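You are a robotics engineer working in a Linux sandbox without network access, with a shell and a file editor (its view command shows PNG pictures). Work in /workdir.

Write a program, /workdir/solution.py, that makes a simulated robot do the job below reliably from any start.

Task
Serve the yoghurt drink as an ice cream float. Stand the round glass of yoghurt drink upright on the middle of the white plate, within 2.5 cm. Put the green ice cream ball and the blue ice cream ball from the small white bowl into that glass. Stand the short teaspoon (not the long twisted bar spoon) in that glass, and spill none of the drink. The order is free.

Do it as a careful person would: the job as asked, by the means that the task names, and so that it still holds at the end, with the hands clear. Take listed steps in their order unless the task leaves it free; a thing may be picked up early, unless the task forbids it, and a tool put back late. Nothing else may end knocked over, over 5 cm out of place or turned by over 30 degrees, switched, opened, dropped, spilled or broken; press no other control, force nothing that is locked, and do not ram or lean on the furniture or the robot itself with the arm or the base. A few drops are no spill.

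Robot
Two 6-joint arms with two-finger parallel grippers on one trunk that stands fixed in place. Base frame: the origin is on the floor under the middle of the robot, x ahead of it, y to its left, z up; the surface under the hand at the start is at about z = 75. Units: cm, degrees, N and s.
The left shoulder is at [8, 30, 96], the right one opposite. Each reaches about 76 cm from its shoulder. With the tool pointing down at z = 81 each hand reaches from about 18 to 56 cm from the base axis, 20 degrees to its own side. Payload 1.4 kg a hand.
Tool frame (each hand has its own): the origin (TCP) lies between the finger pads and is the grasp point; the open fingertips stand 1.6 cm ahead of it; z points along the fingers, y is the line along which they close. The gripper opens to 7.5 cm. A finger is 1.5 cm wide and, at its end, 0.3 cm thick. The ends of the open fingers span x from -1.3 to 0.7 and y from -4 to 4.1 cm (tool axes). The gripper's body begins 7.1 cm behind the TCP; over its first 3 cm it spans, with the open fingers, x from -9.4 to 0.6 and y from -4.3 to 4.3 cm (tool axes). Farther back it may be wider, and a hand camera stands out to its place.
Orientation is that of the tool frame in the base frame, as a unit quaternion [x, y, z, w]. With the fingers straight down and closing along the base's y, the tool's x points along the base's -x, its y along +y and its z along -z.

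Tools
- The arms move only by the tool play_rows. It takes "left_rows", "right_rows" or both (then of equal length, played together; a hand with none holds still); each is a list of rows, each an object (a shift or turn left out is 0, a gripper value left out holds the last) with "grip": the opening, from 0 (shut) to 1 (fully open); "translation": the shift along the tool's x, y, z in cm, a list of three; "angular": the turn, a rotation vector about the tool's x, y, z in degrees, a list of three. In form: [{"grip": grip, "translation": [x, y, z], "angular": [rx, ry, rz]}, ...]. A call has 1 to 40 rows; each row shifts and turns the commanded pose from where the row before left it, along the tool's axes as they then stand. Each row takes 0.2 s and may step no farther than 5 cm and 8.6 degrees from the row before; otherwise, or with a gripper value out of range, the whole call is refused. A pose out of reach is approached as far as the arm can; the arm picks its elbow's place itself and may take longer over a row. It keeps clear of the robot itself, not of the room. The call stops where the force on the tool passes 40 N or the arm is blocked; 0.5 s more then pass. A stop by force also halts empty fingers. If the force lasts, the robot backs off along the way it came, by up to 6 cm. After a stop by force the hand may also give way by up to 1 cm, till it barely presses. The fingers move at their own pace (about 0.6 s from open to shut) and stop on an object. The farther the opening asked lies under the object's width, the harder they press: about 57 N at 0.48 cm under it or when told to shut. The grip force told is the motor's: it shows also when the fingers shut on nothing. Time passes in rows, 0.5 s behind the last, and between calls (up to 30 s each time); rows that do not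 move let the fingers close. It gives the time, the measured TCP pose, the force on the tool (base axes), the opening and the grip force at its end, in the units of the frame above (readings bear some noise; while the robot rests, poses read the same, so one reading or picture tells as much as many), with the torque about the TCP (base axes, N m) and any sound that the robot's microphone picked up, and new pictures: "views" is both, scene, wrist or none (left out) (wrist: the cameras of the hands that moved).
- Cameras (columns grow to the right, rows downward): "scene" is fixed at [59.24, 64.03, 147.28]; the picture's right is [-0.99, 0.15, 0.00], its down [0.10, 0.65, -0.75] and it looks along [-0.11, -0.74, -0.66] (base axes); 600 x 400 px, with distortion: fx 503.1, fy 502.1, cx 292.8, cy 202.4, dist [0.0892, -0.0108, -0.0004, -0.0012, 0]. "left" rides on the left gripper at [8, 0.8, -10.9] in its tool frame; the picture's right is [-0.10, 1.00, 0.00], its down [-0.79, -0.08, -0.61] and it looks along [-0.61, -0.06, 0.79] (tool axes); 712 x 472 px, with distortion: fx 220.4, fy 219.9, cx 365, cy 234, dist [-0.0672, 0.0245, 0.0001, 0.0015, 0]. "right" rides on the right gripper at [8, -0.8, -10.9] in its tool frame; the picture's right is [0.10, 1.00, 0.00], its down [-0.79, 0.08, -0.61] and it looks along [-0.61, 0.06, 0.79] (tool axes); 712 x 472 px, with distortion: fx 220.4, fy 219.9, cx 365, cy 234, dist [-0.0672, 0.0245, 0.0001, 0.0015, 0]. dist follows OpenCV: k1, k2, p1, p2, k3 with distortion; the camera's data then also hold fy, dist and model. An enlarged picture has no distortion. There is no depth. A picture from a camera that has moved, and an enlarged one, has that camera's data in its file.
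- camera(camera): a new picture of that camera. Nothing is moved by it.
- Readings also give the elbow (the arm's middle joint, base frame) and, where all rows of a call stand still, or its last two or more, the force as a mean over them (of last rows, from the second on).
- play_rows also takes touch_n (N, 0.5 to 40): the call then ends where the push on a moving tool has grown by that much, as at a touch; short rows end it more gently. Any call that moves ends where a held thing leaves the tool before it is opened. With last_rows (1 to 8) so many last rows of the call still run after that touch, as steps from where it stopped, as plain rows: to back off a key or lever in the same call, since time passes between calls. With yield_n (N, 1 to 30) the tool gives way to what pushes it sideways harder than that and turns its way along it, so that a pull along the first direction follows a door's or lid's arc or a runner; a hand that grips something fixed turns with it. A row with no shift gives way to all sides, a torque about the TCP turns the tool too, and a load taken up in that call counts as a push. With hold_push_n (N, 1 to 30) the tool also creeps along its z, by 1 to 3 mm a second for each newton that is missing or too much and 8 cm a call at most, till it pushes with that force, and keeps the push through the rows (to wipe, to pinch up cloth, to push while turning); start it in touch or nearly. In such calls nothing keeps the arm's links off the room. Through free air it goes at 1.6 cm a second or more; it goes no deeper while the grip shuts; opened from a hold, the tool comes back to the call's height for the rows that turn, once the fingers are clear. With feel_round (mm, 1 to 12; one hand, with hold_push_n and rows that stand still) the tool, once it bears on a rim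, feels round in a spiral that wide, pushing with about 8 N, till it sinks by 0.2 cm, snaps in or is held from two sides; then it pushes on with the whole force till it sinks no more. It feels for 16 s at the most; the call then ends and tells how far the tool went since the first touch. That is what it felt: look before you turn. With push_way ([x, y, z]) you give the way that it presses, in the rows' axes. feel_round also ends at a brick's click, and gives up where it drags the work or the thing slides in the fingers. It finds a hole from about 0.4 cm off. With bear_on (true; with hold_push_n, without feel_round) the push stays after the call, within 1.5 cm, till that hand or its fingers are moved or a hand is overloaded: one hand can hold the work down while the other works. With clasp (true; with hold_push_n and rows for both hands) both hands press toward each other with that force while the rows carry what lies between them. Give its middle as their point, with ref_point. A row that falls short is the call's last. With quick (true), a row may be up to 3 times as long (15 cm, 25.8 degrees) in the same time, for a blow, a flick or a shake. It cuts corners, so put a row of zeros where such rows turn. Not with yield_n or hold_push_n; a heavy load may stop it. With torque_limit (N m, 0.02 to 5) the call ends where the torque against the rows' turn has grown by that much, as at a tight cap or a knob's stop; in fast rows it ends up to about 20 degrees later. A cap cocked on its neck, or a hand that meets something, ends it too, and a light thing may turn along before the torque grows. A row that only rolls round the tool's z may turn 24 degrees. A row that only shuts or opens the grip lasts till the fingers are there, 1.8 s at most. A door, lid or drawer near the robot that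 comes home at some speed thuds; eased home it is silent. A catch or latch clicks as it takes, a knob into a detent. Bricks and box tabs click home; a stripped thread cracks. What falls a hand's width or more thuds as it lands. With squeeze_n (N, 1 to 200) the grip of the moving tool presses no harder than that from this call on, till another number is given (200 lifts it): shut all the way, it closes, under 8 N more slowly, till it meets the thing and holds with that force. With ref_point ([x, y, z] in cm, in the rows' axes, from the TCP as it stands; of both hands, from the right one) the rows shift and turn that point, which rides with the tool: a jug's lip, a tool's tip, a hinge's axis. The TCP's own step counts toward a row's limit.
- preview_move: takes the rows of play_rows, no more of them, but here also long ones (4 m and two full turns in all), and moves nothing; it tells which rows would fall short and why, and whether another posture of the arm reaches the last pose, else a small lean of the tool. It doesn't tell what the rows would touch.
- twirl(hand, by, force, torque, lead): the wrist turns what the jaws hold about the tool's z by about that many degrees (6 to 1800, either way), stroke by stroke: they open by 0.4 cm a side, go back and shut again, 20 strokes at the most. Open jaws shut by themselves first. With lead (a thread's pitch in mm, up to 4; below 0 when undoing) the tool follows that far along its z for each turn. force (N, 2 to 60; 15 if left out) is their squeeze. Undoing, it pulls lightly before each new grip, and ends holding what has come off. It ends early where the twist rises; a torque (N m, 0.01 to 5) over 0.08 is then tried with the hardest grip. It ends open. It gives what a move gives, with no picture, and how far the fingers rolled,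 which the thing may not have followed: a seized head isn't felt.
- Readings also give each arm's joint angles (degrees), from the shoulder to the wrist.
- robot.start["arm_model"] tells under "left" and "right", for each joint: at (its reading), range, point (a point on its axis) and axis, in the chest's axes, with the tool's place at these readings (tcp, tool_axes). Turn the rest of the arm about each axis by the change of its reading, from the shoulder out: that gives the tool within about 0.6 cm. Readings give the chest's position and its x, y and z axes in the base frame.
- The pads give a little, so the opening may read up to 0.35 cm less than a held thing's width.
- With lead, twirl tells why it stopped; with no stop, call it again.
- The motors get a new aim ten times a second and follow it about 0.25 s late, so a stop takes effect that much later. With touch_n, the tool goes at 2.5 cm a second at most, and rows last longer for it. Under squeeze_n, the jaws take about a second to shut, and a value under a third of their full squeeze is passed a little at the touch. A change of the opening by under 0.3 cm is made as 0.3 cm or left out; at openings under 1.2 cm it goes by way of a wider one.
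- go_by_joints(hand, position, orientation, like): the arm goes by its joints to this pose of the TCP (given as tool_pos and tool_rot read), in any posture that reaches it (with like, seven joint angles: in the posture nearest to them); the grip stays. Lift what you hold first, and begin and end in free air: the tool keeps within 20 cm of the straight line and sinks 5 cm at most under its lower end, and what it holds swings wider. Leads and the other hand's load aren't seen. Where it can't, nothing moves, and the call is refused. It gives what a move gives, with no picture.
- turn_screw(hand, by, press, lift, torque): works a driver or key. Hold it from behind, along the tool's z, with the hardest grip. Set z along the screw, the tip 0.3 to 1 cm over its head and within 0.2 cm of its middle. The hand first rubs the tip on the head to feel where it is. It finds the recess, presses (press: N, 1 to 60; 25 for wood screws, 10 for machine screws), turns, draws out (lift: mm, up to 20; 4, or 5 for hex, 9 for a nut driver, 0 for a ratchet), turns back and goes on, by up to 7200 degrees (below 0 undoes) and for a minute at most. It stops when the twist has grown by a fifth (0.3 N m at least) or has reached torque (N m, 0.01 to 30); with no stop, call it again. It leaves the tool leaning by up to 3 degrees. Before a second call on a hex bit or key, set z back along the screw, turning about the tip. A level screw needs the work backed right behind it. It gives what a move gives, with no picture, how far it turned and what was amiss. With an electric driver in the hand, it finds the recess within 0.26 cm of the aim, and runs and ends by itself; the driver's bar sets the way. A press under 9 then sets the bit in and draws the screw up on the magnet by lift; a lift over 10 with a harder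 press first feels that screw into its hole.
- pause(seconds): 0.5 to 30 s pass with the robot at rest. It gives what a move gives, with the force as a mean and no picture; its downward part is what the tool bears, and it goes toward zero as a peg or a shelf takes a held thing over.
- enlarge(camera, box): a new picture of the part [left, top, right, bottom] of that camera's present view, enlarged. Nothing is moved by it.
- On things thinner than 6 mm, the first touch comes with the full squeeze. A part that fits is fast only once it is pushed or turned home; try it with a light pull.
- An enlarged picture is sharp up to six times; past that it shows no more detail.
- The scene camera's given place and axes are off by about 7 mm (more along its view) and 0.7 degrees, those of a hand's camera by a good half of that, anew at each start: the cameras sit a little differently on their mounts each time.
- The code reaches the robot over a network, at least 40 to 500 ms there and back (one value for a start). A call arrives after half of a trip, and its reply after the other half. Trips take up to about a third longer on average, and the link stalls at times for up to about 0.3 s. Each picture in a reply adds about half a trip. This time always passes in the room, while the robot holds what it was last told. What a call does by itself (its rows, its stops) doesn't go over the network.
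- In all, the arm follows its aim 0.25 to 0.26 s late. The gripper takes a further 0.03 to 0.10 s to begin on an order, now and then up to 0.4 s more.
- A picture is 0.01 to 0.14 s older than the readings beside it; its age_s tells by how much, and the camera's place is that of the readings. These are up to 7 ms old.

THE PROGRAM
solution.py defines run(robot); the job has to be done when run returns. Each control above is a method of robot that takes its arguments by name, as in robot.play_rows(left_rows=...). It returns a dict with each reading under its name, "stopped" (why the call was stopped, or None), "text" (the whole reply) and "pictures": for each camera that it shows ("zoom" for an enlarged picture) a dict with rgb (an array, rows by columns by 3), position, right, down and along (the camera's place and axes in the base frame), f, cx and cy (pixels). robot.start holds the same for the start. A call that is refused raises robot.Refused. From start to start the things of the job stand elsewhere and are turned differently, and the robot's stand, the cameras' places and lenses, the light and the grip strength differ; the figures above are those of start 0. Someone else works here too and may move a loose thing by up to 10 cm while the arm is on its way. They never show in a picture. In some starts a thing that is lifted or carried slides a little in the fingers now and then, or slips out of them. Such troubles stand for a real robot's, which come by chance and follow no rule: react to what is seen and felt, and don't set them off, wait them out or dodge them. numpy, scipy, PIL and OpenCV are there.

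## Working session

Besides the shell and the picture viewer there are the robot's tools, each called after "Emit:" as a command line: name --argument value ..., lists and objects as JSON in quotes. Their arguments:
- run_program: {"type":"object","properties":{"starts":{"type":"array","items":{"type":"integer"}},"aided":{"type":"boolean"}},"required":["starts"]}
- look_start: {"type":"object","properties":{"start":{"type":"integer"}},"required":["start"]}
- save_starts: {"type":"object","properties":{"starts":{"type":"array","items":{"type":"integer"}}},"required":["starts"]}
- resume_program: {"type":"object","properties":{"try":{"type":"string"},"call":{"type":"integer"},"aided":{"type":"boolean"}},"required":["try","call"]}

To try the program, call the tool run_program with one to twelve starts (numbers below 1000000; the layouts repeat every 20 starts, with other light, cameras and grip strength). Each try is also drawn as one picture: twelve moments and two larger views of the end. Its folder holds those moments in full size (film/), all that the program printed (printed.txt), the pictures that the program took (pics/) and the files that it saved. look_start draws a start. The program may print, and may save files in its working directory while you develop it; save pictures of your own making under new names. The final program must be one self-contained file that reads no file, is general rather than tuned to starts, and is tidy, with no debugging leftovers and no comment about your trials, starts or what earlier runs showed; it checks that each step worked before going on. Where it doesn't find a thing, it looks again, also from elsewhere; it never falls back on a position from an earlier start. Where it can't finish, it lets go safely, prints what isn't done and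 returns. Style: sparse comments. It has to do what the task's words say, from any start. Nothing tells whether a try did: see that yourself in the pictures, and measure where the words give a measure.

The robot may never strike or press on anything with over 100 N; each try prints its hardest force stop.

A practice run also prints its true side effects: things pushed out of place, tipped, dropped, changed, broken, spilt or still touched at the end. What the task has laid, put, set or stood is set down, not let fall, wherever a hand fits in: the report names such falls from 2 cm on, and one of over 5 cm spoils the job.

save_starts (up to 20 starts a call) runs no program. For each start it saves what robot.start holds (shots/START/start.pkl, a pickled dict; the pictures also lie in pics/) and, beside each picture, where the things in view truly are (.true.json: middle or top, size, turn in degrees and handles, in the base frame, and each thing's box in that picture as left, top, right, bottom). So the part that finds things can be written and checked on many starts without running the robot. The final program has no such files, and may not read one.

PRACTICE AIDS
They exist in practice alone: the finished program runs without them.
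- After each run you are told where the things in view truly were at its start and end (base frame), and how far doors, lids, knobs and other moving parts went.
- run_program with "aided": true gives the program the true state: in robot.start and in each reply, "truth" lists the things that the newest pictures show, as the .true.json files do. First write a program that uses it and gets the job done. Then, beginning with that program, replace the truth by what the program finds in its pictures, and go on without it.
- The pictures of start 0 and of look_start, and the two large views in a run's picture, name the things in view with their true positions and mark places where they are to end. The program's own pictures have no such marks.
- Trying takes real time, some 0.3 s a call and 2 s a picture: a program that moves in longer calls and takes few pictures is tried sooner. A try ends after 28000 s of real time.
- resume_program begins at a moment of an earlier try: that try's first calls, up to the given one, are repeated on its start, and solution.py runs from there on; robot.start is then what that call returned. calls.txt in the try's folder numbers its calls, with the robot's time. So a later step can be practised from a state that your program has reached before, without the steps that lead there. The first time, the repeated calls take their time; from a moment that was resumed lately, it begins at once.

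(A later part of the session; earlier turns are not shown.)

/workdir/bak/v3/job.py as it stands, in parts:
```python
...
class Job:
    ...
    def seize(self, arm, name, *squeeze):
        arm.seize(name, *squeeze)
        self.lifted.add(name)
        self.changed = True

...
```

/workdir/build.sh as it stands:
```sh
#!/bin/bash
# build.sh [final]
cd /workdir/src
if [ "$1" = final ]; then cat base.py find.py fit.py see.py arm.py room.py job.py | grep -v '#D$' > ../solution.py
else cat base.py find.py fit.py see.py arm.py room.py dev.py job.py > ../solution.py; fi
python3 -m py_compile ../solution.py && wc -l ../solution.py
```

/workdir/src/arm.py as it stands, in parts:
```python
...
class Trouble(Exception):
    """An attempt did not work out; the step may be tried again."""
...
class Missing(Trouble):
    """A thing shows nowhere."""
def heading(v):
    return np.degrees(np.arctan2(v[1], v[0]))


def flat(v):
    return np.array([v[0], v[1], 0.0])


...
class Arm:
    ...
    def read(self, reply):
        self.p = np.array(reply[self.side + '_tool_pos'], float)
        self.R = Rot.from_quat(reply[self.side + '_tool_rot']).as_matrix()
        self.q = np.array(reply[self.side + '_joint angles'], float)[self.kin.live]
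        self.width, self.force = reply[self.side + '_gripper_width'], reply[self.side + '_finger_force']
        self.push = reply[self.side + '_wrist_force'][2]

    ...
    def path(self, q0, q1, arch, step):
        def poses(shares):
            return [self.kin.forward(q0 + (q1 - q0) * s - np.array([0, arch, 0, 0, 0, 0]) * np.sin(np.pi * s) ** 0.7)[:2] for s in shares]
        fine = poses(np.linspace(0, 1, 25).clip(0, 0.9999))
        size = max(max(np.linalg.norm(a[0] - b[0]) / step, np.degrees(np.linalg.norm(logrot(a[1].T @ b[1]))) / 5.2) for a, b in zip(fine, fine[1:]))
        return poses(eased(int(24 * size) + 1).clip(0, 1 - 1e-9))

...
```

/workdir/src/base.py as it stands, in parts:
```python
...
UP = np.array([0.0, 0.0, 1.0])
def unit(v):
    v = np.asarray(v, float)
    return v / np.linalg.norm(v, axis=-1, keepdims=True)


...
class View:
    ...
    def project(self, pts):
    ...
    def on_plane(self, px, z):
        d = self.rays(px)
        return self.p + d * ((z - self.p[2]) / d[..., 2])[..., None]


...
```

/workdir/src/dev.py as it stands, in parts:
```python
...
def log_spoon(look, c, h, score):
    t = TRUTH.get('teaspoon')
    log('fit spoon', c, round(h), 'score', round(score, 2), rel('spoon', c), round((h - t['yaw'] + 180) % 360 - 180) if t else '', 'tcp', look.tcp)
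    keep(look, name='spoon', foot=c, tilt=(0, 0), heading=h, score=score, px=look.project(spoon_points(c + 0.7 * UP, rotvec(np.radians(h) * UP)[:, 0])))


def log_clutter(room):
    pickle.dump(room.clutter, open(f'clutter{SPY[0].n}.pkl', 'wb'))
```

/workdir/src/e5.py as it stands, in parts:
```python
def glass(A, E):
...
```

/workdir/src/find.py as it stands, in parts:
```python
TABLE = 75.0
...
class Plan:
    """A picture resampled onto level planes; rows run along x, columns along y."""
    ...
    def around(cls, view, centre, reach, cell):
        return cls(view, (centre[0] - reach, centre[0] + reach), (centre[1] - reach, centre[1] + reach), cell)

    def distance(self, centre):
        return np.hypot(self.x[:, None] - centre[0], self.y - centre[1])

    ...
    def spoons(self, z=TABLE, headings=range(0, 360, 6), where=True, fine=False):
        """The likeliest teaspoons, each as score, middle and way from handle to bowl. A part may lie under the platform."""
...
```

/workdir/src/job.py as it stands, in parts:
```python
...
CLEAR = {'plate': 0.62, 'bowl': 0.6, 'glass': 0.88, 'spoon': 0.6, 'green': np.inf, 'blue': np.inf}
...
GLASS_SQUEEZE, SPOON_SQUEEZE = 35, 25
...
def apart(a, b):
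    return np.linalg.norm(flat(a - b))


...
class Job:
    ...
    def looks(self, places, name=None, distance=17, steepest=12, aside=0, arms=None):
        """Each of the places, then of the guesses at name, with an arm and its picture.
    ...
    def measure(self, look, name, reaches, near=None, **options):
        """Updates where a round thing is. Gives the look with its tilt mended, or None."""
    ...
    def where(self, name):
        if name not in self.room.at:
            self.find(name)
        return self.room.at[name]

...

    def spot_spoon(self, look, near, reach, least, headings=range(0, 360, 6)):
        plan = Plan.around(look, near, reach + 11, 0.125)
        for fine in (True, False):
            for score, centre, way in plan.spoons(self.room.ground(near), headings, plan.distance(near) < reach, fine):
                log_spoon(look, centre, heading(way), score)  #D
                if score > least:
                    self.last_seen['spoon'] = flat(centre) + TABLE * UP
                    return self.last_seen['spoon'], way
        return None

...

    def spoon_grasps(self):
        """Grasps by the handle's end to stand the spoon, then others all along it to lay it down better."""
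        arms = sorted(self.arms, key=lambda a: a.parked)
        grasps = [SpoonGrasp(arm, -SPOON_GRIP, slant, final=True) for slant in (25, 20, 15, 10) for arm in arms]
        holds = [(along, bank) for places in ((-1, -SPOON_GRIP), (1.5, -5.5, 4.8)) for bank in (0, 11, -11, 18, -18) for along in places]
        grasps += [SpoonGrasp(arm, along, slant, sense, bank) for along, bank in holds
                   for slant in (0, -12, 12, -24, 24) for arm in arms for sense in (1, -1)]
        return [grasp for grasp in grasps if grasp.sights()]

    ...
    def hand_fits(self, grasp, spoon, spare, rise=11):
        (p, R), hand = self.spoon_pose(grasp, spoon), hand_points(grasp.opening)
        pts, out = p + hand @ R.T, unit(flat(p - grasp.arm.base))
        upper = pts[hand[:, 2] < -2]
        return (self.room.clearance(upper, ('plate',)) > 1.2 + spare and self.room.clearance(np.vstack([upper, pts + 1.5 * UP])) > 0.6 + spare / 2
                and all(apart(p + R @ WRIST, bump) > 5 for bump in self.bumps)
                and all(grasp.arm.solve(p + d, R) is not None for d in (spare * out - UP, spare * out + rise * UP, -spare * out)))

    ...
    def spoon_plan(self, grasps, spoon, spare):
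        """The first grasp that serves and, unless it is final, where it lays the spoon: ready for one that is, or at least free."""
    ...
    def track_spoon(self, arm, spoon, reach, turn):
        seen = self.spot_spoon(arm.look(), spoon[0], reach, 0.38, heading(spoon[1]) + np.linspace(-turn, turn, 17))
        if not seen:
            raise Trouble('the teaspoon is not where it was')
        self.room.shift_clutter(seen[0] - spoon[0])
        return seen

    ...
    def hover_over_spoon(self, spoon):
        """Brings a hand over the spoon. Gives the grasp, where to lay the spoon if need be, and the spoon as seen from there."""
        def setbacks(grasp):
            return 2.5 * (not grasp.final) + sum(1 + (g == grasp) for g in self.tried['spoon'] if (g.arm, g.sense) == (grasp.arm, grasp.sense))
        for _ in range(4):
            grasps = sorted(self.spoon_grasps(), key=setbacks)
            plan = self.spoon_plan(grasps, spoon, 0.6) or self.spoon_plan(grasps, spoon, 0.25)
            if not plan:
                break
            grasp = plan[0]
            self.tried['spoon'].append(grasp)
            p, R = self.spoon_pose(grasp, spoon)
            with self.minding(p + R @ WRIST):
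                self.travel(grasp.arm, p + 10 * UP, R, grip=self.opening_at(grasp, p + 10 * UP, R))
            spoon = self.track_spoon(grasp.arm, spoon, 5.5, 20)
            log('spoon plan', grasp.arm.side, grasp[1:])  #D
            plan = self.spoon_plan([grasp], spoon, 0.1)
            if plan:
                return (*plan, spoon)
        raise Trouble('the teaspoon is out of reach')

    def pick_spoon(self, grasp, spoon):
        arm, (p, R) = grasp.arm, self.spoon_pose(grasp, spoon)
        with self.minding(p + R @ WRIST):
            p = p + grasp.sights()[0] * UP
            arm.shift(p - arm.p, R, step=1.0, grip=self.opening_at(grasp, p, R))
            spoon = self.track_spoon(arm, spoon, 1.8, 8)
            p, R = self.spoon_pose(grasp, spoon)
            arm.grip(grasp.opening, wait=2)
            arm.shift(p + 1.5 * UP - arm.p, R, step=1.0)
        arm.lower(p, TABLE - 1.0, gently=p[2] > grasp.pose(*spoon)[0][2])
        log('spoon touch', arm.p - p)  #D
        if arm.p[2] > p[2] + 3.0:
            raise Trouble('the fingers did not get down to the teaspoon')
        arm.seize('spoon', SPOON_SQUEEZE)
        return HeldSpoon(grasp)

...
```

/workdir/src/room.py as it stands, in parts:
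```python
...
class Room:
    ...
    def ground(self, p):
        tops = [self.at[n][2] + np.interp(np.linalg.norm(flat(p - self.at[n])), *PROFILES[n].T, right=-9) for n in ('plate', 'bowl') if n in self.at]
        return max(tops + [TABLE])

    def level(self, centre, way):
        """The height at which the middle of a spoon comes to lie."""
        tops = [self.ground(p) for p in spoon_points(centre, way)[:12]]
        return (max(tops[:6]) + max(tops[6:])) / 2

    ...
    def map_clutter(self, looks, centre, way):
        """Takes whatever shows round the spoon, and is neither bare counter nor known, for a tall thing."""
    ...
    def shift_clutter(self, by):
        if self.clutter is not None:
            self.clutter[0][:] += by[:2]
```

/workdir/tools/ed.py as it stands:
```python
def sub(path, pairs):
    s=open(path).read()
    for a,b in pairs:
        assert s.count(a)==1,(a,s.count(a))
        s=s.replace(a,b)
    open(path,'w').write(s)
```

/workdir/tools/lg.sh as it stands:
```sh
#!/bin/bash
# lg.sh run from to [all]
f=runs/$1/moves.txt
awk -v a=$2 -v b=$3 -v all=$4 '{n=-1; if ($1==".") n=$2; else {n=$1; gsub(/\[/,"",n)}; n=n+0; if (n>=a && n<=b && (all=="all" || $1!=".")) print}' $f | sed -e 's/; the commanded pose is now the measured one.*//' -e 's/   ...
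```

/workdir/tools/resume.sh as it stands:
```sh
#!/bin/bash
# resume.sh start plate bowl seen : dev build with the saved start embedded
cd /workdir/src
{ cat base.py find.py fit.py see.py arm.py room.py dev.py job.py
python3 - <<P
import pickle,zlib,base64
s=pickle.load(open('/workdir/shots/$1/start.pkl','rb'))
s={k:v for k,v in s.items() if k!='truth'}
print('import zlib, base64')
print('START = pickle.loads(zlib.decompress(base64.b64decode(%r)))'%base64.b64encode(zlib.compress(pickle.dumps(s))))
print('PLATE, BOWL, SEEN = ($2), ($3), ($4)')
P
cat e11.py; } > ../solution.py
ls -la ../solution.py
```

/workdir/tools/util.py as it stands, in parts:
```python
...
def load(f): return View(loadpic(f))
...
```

```bash
cd /workdir && cat > /tmp/s2.py <<'E'
import pickle,sys,numpy as np
R=sorted(pickle.load(open(sys.argv[1],'rb')),key=lambda r:(r[0],r[1]))
for run,n,z,off,tc,(tf,ff,tcs,fc) in R:
    if max(tf,tcs)<0.66 or max(ff[0],fc[0])>0.48: print(run[:3],run[9:],n,'off',off,tc,f'true {tf:.2f} {tcs:.2f} | false {ff[0]:.2f} {ff[1]} {fc[0]:.2f} {fc[1]}')
print(np.percentile([max(r[5][0],r[5][2]) for r in R if r[3]<6],[0,5,10,25,50,90]).round(2))
E
python3 /tmp/s2.py /tmp/s1a.pkl
```

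```text
050 140 207 off 0.1 [32.  20.2 75.7] true 0.64 0.54 | false 0.42 [30.4 10.9] 0.21 [36.  10.2]
050 141 197 off 8.9 [50.2 13.5 75.7] true 0.62 0.57 | false 0.25 [37.8  0.4] 0.28 [35.6 -0.2]
050 142 110 off 1.4 [42.2 17.7 75.7] true 0.62 0.63 | false 0.13 [49.2 28.9] 0.09 [48.7 29.3]
050 144 117 off 7.1 [31.3  9.5 75.7] true 0.56 0.63 | false 0.34 [16.9 16.3] 0.00 None
052 149 157 off 1.0 [24.7 15.3 75.7] true 0.73 0.62 | false 0.57 [16.1 13.6] 0.48 [17.6 16.3]
052 149 166 off 4.8 [19.3 15.9 75.7] true 0.69 0.67 | false 0.53 [15.3  8.7] 0.46 [15.6  7.1]
052 150 126 off 1.7 [44.6 27.1 75.7] true 0.61 0.59 | false 0.00 None 0.04 [51.3 24.7]
052 151 556 off 2.5 [21.8 -1.6 75.7] true 0.00 0.85 | false 0.78 [21.2  2.7] 0.39 [26.7 -0.4]
052 151 560 off 5.2 [21.8 -1.6 75.7] true 0.00 0.00 | false 0.75 [21.   2.7] 0.86 [21.   2.5]
052 151 564 off 5.0 [21.8 -1.6 75.7] true 0.00 0.85 | false 0.75 [21.   2.6] 0.41 [26.6 -0.2]
052 151 568 off 5.1 [21.8 -1.6 75.7] true 0.00 0.86 | false 0.72 [21.1  2.6] 0.42 [26.6 -0.2]
052 151 572 off 5.0 [21.8 -1.6 75.7] true 0.00 0.00 | false 0.76 [21.   2.6] 0.86 [21.   2.5]
052 151 576 off 4.9 [21.8 -1.6 75.7] true 0.00 0.00 | false 0.72 [21.   2.6] 0.86 [21.   2.5]
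052 151 580 off 5.2 [21.8 -1.6 75.7] true 0.00 0.86 | false 0.74 [21.   2.6] 0.42 [26.6 -0.3]
052 152 160 off 8.2 [41.5 26.2 75.7] true 0.27 0.47 | false 0.32 [26.9 15.1] 0.23 [27.5 17.5]
052 152 162 off 25.4 [41.5 26.2 75.7] true 0.00 0.00 | false 0.56 [18.1  9.2] 0.36 [20.9 14. ]
052 152 166 off 28.7 [41.5 26.2 75.7] true 0.00 0.00 | false 0.56 [17.9 10.2] 0.38 [16.1 14.7]
052 152 186 off 27.4 [41.5 26.2 75.7] true 0.00 0.00 | false 0.53 [18.2 10.3] 0.33 [25.7 15. ]
052 152 206 off 27.9 [41.5 26.2 75.7] true 0.00 0.00 | false 0.52 [18.4 11. ] 0.34 [27.4 15.5]
052 152 226 off 19.5 [41.5 26.2 75.7] true 0.00 0.00 | false 0.54 [18.9 10. ] 0.37 [19.4  8.7]
052 152 247 off 19.6 [41.5 26.2 75.7] true 0.00 0.00 | false 0.53 [19.   9.9] 0.30 [16.7 19.3]
052 153 125 off 1.1 [38.5 32.  75.7] true 0.64 0.65 | false 0.14 [44.7 44.3] 0.25 [45.7 39.9]
052 154 120 off 0.9 [24.2 15.3 75.7] true 0.74 0.73 | false 0.53 [15.3 15. ] 0.42 [15.3 12.8]
052 155 223 off 7.4 [34.  -2.1 77. ] true 0.64 0.00 | false 0.41 [37.6  2.8] 0.25 [31.8 10.1]
052 155 230 off 6.1 [34.  -2.1 77. ] true 0.63 0.42 | false 0.29 [36.8 -6.7] 0.21 [ 36.9 -13.1]
052 155 232 off 3.3 [34.  -2.1 77. ] true 0.00 0.33 | false 0.29 [43.   6.2] 0.35 [28.9  9.3]
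052 155 234 off 7.6 [34.  -2.1 77. ] true 0.63 0.00 | false 0.35 [36.6  6.8] 0.42 [34.9 -2.7]
052 155 238 off 2.4 [34.  -2.1 77. ] true 0.00 0.34 | false 0.32 [32.1 -6.6] 0.34 [29.1  9.7]
052 155 240 off 7.6 [34.  -2.1 77. ] true 0.63 0.00 | false 0.36 [36.5  6.7] 0.41 [34.9 -2.7]
052 155 244 off 2.2 [34.  -2.1 77. ] true 0.00 0.37 | false 0.28 [32.2 -6.7] 0.32 [42.6  6.7]
052 155 246 off 7.6 [34.  -2.1 77. ] true 0.62 0.00 | false 0.34 [36.5  7.1] 0.41 [35.  -2.8]
052 155 250 off 2.1 [34.  -2.1 77. ] true 0.00 0.37 | false 0.29 [32. -7.] 0.33 [29.2  9.5]
052 155 252 off 7.5 [34.  -2.1 77. ] true 0.63 0.00 | false 0.36 [36.5  6.7] 0.39 [35.  -3.1]
052 155 256 off 2.1 [34.  -2.1 77. ] true 0.00 0.34 | false 0.28 [31.5 -6.4] 0.33 [29.2  9.8]
052 155 258 off 7.7 [34.  -2.1 77. ] true 0.62 0.00 | false 0.35 [36.5  6.7] 0.36 [35.  -2.8]
[0.   0.07 0.34 0.65 0.75 0.85]
```

```bash
cd /workdir && python3 - <<'E'
import sys; sys.path.insert(0,'tools')
from ed import sub
s=open('src/job.py').read()
a=s.index("    def spot_spoon("); b=s.index("    def spoon_grasps(")
s=s[:a]+'''    def beside_glass(self, look, near):
        """Near the glass, the dishes' places are taken from the same picture as the spoon's."""
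        foot = self.where('glass')
        mended = apart(near, foot) < 14 and self.measure(look, 'glass', (1.5,))
        for name in ('plate', 'bowl'):
            if name in self.room.at:
                self.room.at[name] = self.room.at[name] + self.room.at['glass'] - foot
        return mended or look

    def spot_spoon(self, look, near, level, reach, headings=range(0, 360, 6)):
        """The best match near a place: its score, and its middle and way. The middle is mended for how high it would lie."""
        look, matches = self.beside_glass(look, near), [(0, near, UP)]
        plan = Plan.around(look, near, reach + 11, 0.125)
        for fine in (True, False):
            matches += plan.spoons(level, headings, plan.distance(near) < reach, fine)
            score, centre, way = max(matches, key=lambda match: match[0])
            if score > 0.55:
                break
        px = look.project(centre + 0.7 * UP)
        for _ in range(3):
            centre = look.on_plane(px, self.room.level(centre, way) + 0.7)
        log_spoon(look, centre - 0.7 * UP, heading(way), score)  #D
        return score, (flat(centre) + TABLE * UP, way)

    def spoon_sightings(self, known):
        """A spoon that has been seen before may have fallen onto the plate, behind the glass. A match off to one side gets a second look."""
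        round_glass = (self.looks([self.where('glass')], aside=aside) for aside in (50, -50) if known)
        for place, arm, look in itertools.chain(self.looks(known), *round_glass, self.looks([], 'spoon')):
            score, spoon = self.spot_spoon(look, place, self.room.ground(place), 13)
            yield score, spoon, arm, look
            for place, arm, look in self.looks([spoon[0]] if score > 0.4 and apart(spoon[0], place) > 3 else []):
                yield *self.spot_spoon(look, place, self.room.level(*spoon), 4), arm, look

    def find_spoon(self):
        """The first clear match, or else the best. One counts for less where a grasp has already been tried."""
        known, best, found = [self.last_seen['spoon']] if 'spoon' in self.last_seen else [], 0.45, None
        for score, spoon, arm, look in self.spoon_sightings(known):
            score -= 0.06 * sum(apart(spoon[0], place) < 3 for place in self.picks)
            if score > best:
                best, found = score, (spoon, arm, look)
            if score > CLEAR['spoon']:
                break
        if not found:
            self.picks.clear()
            raise Missing('the teaspoon was not found')
        spoon, arm, look = found
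        if known and apart(known[0], spoon[0]) > 3:
            self.tried['spoon'].clear()
        self.last_seen['spoon'], beyond = spoon[0], spoon[0] + 14 * unit(flat(spoon[0] - arm.base))
        self.room.map_clutter([look] + [seen[2] for seen in self.looks([beyond], None, 20, 22, arms=[arm])], *spoon)
        log_clutter(self.room)  #D
        return spoon

'''+s[b:]
open('src/job.py','w').write(s)
sub('src/job.py',[
('''        seen = self.spot_spoon(arm.look(), spoon[0], reach, 0.38, heading(spoon[1]) + np.linspace(-turn, turn, 17))
        if not seen:
            raise Trouble('the teaspoon is not where it was')
        self.room.shift_clutter(seen[0] - spoon[0])
''','''        score, seen = self.spot_spoon(arm.look(), spoon[0], self.room.level(*spoon), reach, heading(spoon[1]) + np.linspace(-turn, turn, 17))
        if score < 0.38:
            raise Trouble('the teaspoon is not where it was')
        self.last_seen['spoon'] = seen[0]
        self.room.shift_clutter(seen[0] - spoon[0])
'''),
('''            plan = self.spoon_plan(grasps, spoon, 0.6) or self.spoon_plan(grasps, spoon, 0.25)
            if not plan:
                break
''','''            for spare in (0.6, 0.15, -0.45):
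                plan = self.spoon_plan(grasps, spoon, spare)
                if plan:
                    break
            else:
                break
'''),
("plan = self.spoon_plan([grasp], spoon, 0.1)","plan = self.spoon_plan([grasp], spoon, spare - 0.45)"),
("pts, out = p + hand @ R.T, unit(flat(p - grasp.arm.base))","pts, out = p + hand @ R.T, max(spare, 0.1) * unit(flat(p - grasp.arm.base))"),
("for d in (spare * out - UP, spare * out + rise * UP, -spare * out)))","for d in (out - UP, out + rise * UP, -out)))"),
("        arm.seize('spoon', SPOON_SQUEEZE)\n","        self.picks.append(spoon[0])\n        arm.seize('spoon', SPOON_SQUEEZE)\n"),
])
E
grep -n "spare" src/job.py; ./build.sh
```

```text
291:        """The arm and the steepest side grasp that reach the glass with some way to spare, since a stretched arm sways."""
292:        for pitch, spare in zip(range(45, 73, 3), (3, 3, 3, 3, 3, 3, 2, 1.5, 0.7, -0.5)):
299:                            arm.solve(p + d, R) is not None for d in (spare * ahead, (spare - 1) * ahead + 6 * UP, 2 * UP - 12 * R[:, 2])):
624:    def hand_fits(self, grasp, spoon, spare, rise=11):
626:        pts, out = p + hand @ R.T, max(spare, 0.1) * unit(flat(p - grasp.arm.base))
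628:        return (self.room.clearance(upper, ('plate',)) > 1.2 + spare and self.room.clearance(np.vstack([upper, pts + 1.5 * UP])) > 0.6 + spare / 2
655:    def way_is_free(self, grasp, spoon, place, spare):
663:            if self.room.clearance(spoon_points(*pose)) < (1.5 if turned * turn else least) or not self.hand_fits(grasp, pose, spare, 1):
667:    def spoon_plan(self, grasps, spoon, spare):
670:        fits = functools.cache(lambda grasp: self.hand_fits(grasp, spoon, spare))
683:                if (anywhere or ready(k)) and self.hand_fits(grasp, place, spare + 0.5, 5) and self.way_is_free(grasp, spoon, place, spare):
705:            for spare in (0.6, 0.15, -0.45):
706:                plan = self.spoon_plan(grasps, spoon, spare)
718:            plan = self.spoon_plan([grasp], spoon, spare - 0.45)
1823 ../solution.py
```

Emit:
save_starts --starts '[152,155]'

```text
shots/152: start.pkl, pics/000_scene.true.json, pics/000_right.true.json, pics/000_left.true.json
shots/155: start.pkl, pics/000_scene.true.json, pics/000_right.true.json, pics/000_left.true.json
```

```bash
cd /workdir && tools/resume.sh 155 "37.5,4.1" "34,-13.7" "39.2,3.0"; sed -n 211,213p runs/052_start155/calls.txt
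```

```text
-rw-r--r-- 1 agent agent 2547998 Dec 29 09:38 ../solution.py
211 351.5 s play_rows
212 353.2 s pause
213 355.2 s play_rows
```

Emit:
resume_program --try "052_start155" --call 213 --aided true

```text
start 155: the program ran to its end; ended at 1024 s after 167 calls; force stops 0; side effects: none; picture: runs/057_start155/film.png
truly, at the start (base frame, cm): round glass middle [70.2, 4.1, 79.6], turned -90.0 degrees; side plate middle [37.6, 4.3, 76.0], turned 179.0 degrees; green ice cream ball middle [33.0, -16.0, 76.7], turned -90.0 degrees; blue ice cream ball middle [35.0, -12.0, 76.7], turned -90.0 degrees; teaspoon middle [29.4, 31.4, 75.7], turned 9.0 degrees; glass top [70.2, 4.1, 75.4], turned -90.0 degrees; small bowl middle [34.0, -14.0, 77.3], turned -90.0 degrees; mug middle [42.0, 44.5, 79.7], turned 110.0 degrees; bar spoon middle [38.0, -40.0, 75.4], turned -90.0 degrees
truly, at the end (base frame, cm): round glass middle [37.9, 4.2, 80.2], turned -106.0 degrees; side plate middle [37.6, 4.3, 76.0], turned 179.0 degrees; teaspoon middle [34.0, -2.0, 76.9], turned 107.0 degrees; small bowl middle [33.8, -13.8, 77.3], turned -92.0 degrees; paper straw middle [42.2, 63.1, 85.8], turned -84.0 degrees; paper straw middle [39.5, 68.0, 85.8], turned 145.0 degrees; paper straw middle [43.5, 63.5, 85.8], turned -50.0 degrees; paper straw middle [40.2, 68.6, 85.8], turned 134.0 degrees; paper straw middle [44.2, 64.1, 85.8], turned -37.0 degrees; tall glass middle [44.0, 55.0, 82.5], turned -90.0 degrees; paper straw middle [44.7, 64.9, 85.8], turned -26.0 degrees; mug middle [42.0, 44.5, 79.7], turned 110.0 degrees; paper straw middle [45.0, 65.7, 85.8], turned -14.0 degrees; paper straw middle [44.8, 67.1, 85.8], turned 15.0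 degrees; pint glass middle [41.9, 66.1, 82.5], turned -90.0 degrees; crumpled foil lid middle [67.1, -21.1, 75.4], turned -88.0 degrees
truly, parts that move: syrup pump slides from 0 (shut) to 13 (open) mm: -0 at the start, -0 to -0 on the way, -0 at the end
trying again: the teaspoon is not where it was
trying again: the teaspoon was missed
trying again: the teaspoon is not where it was
trying again: the teaspoon is not where it was
trying again: the teaspoon is not where it was
trying again: the teaspoon is not where it was
trying again: the teaspoon is not where it was
['spoon']
[167 1024s] spent {'play_rows': (94, 951), 'camera': (73, 172)} 1493
```

```bash
cd /workdir && W=150 tools/lg.sh 057_start155 0 75 | grep -v "guess" | head -70; head -3 runs/057_start155/calls.txt; sed -n 213,216p runs/057_start155/calls.txt
```

```text
[2 358s] fit glass [37.6 4.07 75.99] tilt [2.6 2.1] score 0.62 d=[-0.3 -0.13 0.39] tcp [36.4 5.21 91.77]
[2 358s] fit spoon [33.58 -1.65 76.87] 102 score 0.63 d=[-0.42 0.45 1.87] -4 tcp [36.4 5.21 91.77]
[9 382s] fit glass [37.41 4.92 76.42] tilt [-4.1 1.5] score 0.65 d=[-0.49 0.72 0.82] tcp [33.94 -2.45 88.88]
[9 382s] fit spoon [33.5 -1.11 77.38] 0 score 0 d=[-0.5 0.99 2.38] -106 tcp [33.94 -2.45 88.88]
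[9 382s] trouble the teaspoon is not where it was
[11 390s] fit glass [37.19 5.04 76.18] tilt [-3. 0.] score 0.61 d=[-0.71 0.84 0.58] tcp [30.98 -4.41 90.91]
[11 390s] fit spoon [32.65 -1.99 78.58] 108 score 0.44 d=[-1.35 0.11 3.58] 2 tcp [30.98 -4.41 90.91]
[13 402s] fit glass [37.68 4.52 76.26] tilt [-4.1 -0.5] score 0.65 d=[-0.22 0.32 0.66] tcp [37.95 1.23 93.19]
[13 402s] fit spoon [34.31 -2.18 78.07] 108 score 0.63 d=[ 0.31 -0.08 3.07] 2 tcp [37.95 1.23 93.19]
[17 418s] fit glass [37.33 5.08 75.88] tilt [-2.1 0.4] score 0.71 d=[-0.57 0.88 0.28] tcp [36.68 -8.15 91.74]
[17 418s] fit spoon [34.14 -2.22 78.31] 106 score 0.45 d=[ 0.14 -0.12 3.31] 0 tcp [36.68 -8.15 91.74]
[17 418s] spoon plan right (-5.5, -12, -1, 11, False)
[19 429s] fit glass [37.21 5.29 75.74] tilt [0.5 1.8] score 0.54 d=[-0.69 1.09 0.14] tcp [34.78 -2.57 88.9 ]
[19 429s] fit spoon [33.13 0. 78.07] 103 score 0.61 d=[-0.87 2.1 3.07] -3 tcp [34.78 -2.57 88.9 ]
[19 429s] spoon plan right (-1, 0, 1, 11, False)
[21 434s] fit glass [37.48 5.07 75.66] tilt [-0.6 3.6] score 0.56 d=[-0.42 0.87 0.06] tcp [33.73 -0.66 87.62]
[21 434s] fit spoon [33.25 -0.39 78.02] 101 score 0.7 d=[-0.75 1.71 3.02] -6 tcp [33.73 -0.66 87.62]
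[21 434s] spoon plan right (-1, 12, 1, 11, False)
[23 445s] fit glass [37.54 5.09 75.77] tilt [-4.6 -1.1] score 0.74 d=[-0.36 0.89 0.17] tcp [33.85 -5.48 86.08]
[23 445s] fit spoon [34. -3.23 78.33] 108 score 0.42 d=[ 0. -1.13 3.33] 2 tcp [33.85 -5.48 86.08]
[23 445s] spoon plan right (-3.9, -12, -1, -11, False)
[23 445s] place (array([ 46. , -15.23, 75. ]), array([-0.31, 0.95, 0. ]))
[25 450s] fit glass [37.54 5.26 76.08] tilt [-2. 0.3] score 0.79 d=[-0.36 1.06 0.48] tcp [35.11 -7.86 84.29]
[25 450s] fit spoon [34.3 -3.24 78.12] 107 score 0.4 d=[ 0.3 -1.14 3.12] 1 tcp [35.11 -7.86 84.29]
[31 459s] spoon touch [0.29 0.42 1. ]
[33 464s] trouble the teaspoon was missed
[36 469s] fit glass [37.38 5.1 76.16] tilt [-2.7 -0.5] score 0.69 d=[-0.52 0.9 0.56] tcp [31.7 -5.8 91.66]
[36 469s] fit spoon [32.81 -1.65 78.72] 108 score 0.43 d=[-1.19 0.35 3.52] 1 tcp [31.7 -5.8 91.66]
[38 480s] fit glass [37.59 4.64 76.26] tilt [-3.8 -0.3] score 0.65 d=[-0.31 0.44 0.66] tcp [38.19 1.39 92.97]
[38 480s] fit spoon [34.23 -2. 78.12] 108 score 0.64 d=[0.23 0. 2.92] 1 tcp [38.19 1.39 92.97]
[40 488s] fit glass [37.41 4.81 76.15] tilt [-3.3 0. ] score 0.64 d=[-0.49 0.61 0.55] tcp [31.65 -4.44 91.31]
[40 488s] fit spoon [32.96 -2.16 78.5 ] 102 score 0.44 d=[-1.04 -0.16 3.3 ] -5 tcp [31.65 -4.44 91.31]
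[42 496s] fit glass [37.26 5. 75.92] tilt [-2.9 1.2] score 0.65 d=[-0.64 0.8 0.32] tcp [34.03 5.25 92.98]
[42 496s] fit spoon [32.36 -0.18 78.34] 102 score 0.56 d=[-1.64 1.82 3.14] -5 tcp [34.03 5.25 92.98]
[44 504s] fit glass [37.27 4.92 76.13] tilt [-3.5 -0.1] score 0.66 d=[-0.63 0.72 0.53] tcp [29.98 -2.8 91.22]
[44 504s] fit spoon [32.95 -2.23 78.13] 102 score 0.4 d=[-1.05 -0.23 2.93] -5 tcp [29.98 -2.8 91.22]
[70 627s] fit spoon [ 38.4 -41. 75. ] 0 score 0 d=[ 4.4 -39. -0.2] -107 tcp [ 32.8 -39.05 103.29]
[72 641s] fit spoon [15.48 3.5 75. ] 90 score 0.32 d=[-18.52 5.5 -0.2 ] -17 tcp [ 18.52 -12.31 103.26]
1 3.4 s play_rows
2 7.8 s play_rows
3 10.0 s play_rows
213 355.2 s play_rows
214 357.5 s play_rows
215 357.7 s camera
216 364.1 s play_rows
```

```bash
cd /workdir && wc -l src/*.py && cat build.sh && ls runs | tail -15
```

```text
   242 src/arm.py
    45 src/arm0.py
    96 src/arm1.py
   112 src/base.py
    81 src/dev.py
    19 src/e1.py
    29 src/e10.py
    17 src/e11.py
    66 src/e12.py
    28 src/e2.py
    31 src/e3.py
    40 src/e4.py
    71 src/e5.py
    52 src/e6.py
    41 src/e7.py
    38 src/e8.py
    24 src/e9.py
   185 src/find.py
    59 src/fit.py
   872 src/job.py
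    93 src/room.py
   179 src/see.py
  2420 total
#!/bin/bash
# build.sh [final]
cd /workdir/src
if [ "$1" = final ]; then cat base.py find.py fit.py see.py arm.py room.py job.py | grep -v '#D$' > ../solution.py
else cat base.py find.py fit.py see.py arm.py room.py dev.py job.py > ../solution.py; fi
python3 -m py_compile ../solution.py && wc -l ../solution.py
051_start150
052_start148
052_start149
052_start150
052_start151
052_start152
052_start153
052_start154
052_start155
052_start156
052_start157
053_start151
054_start151
055_start151
057_start155
```

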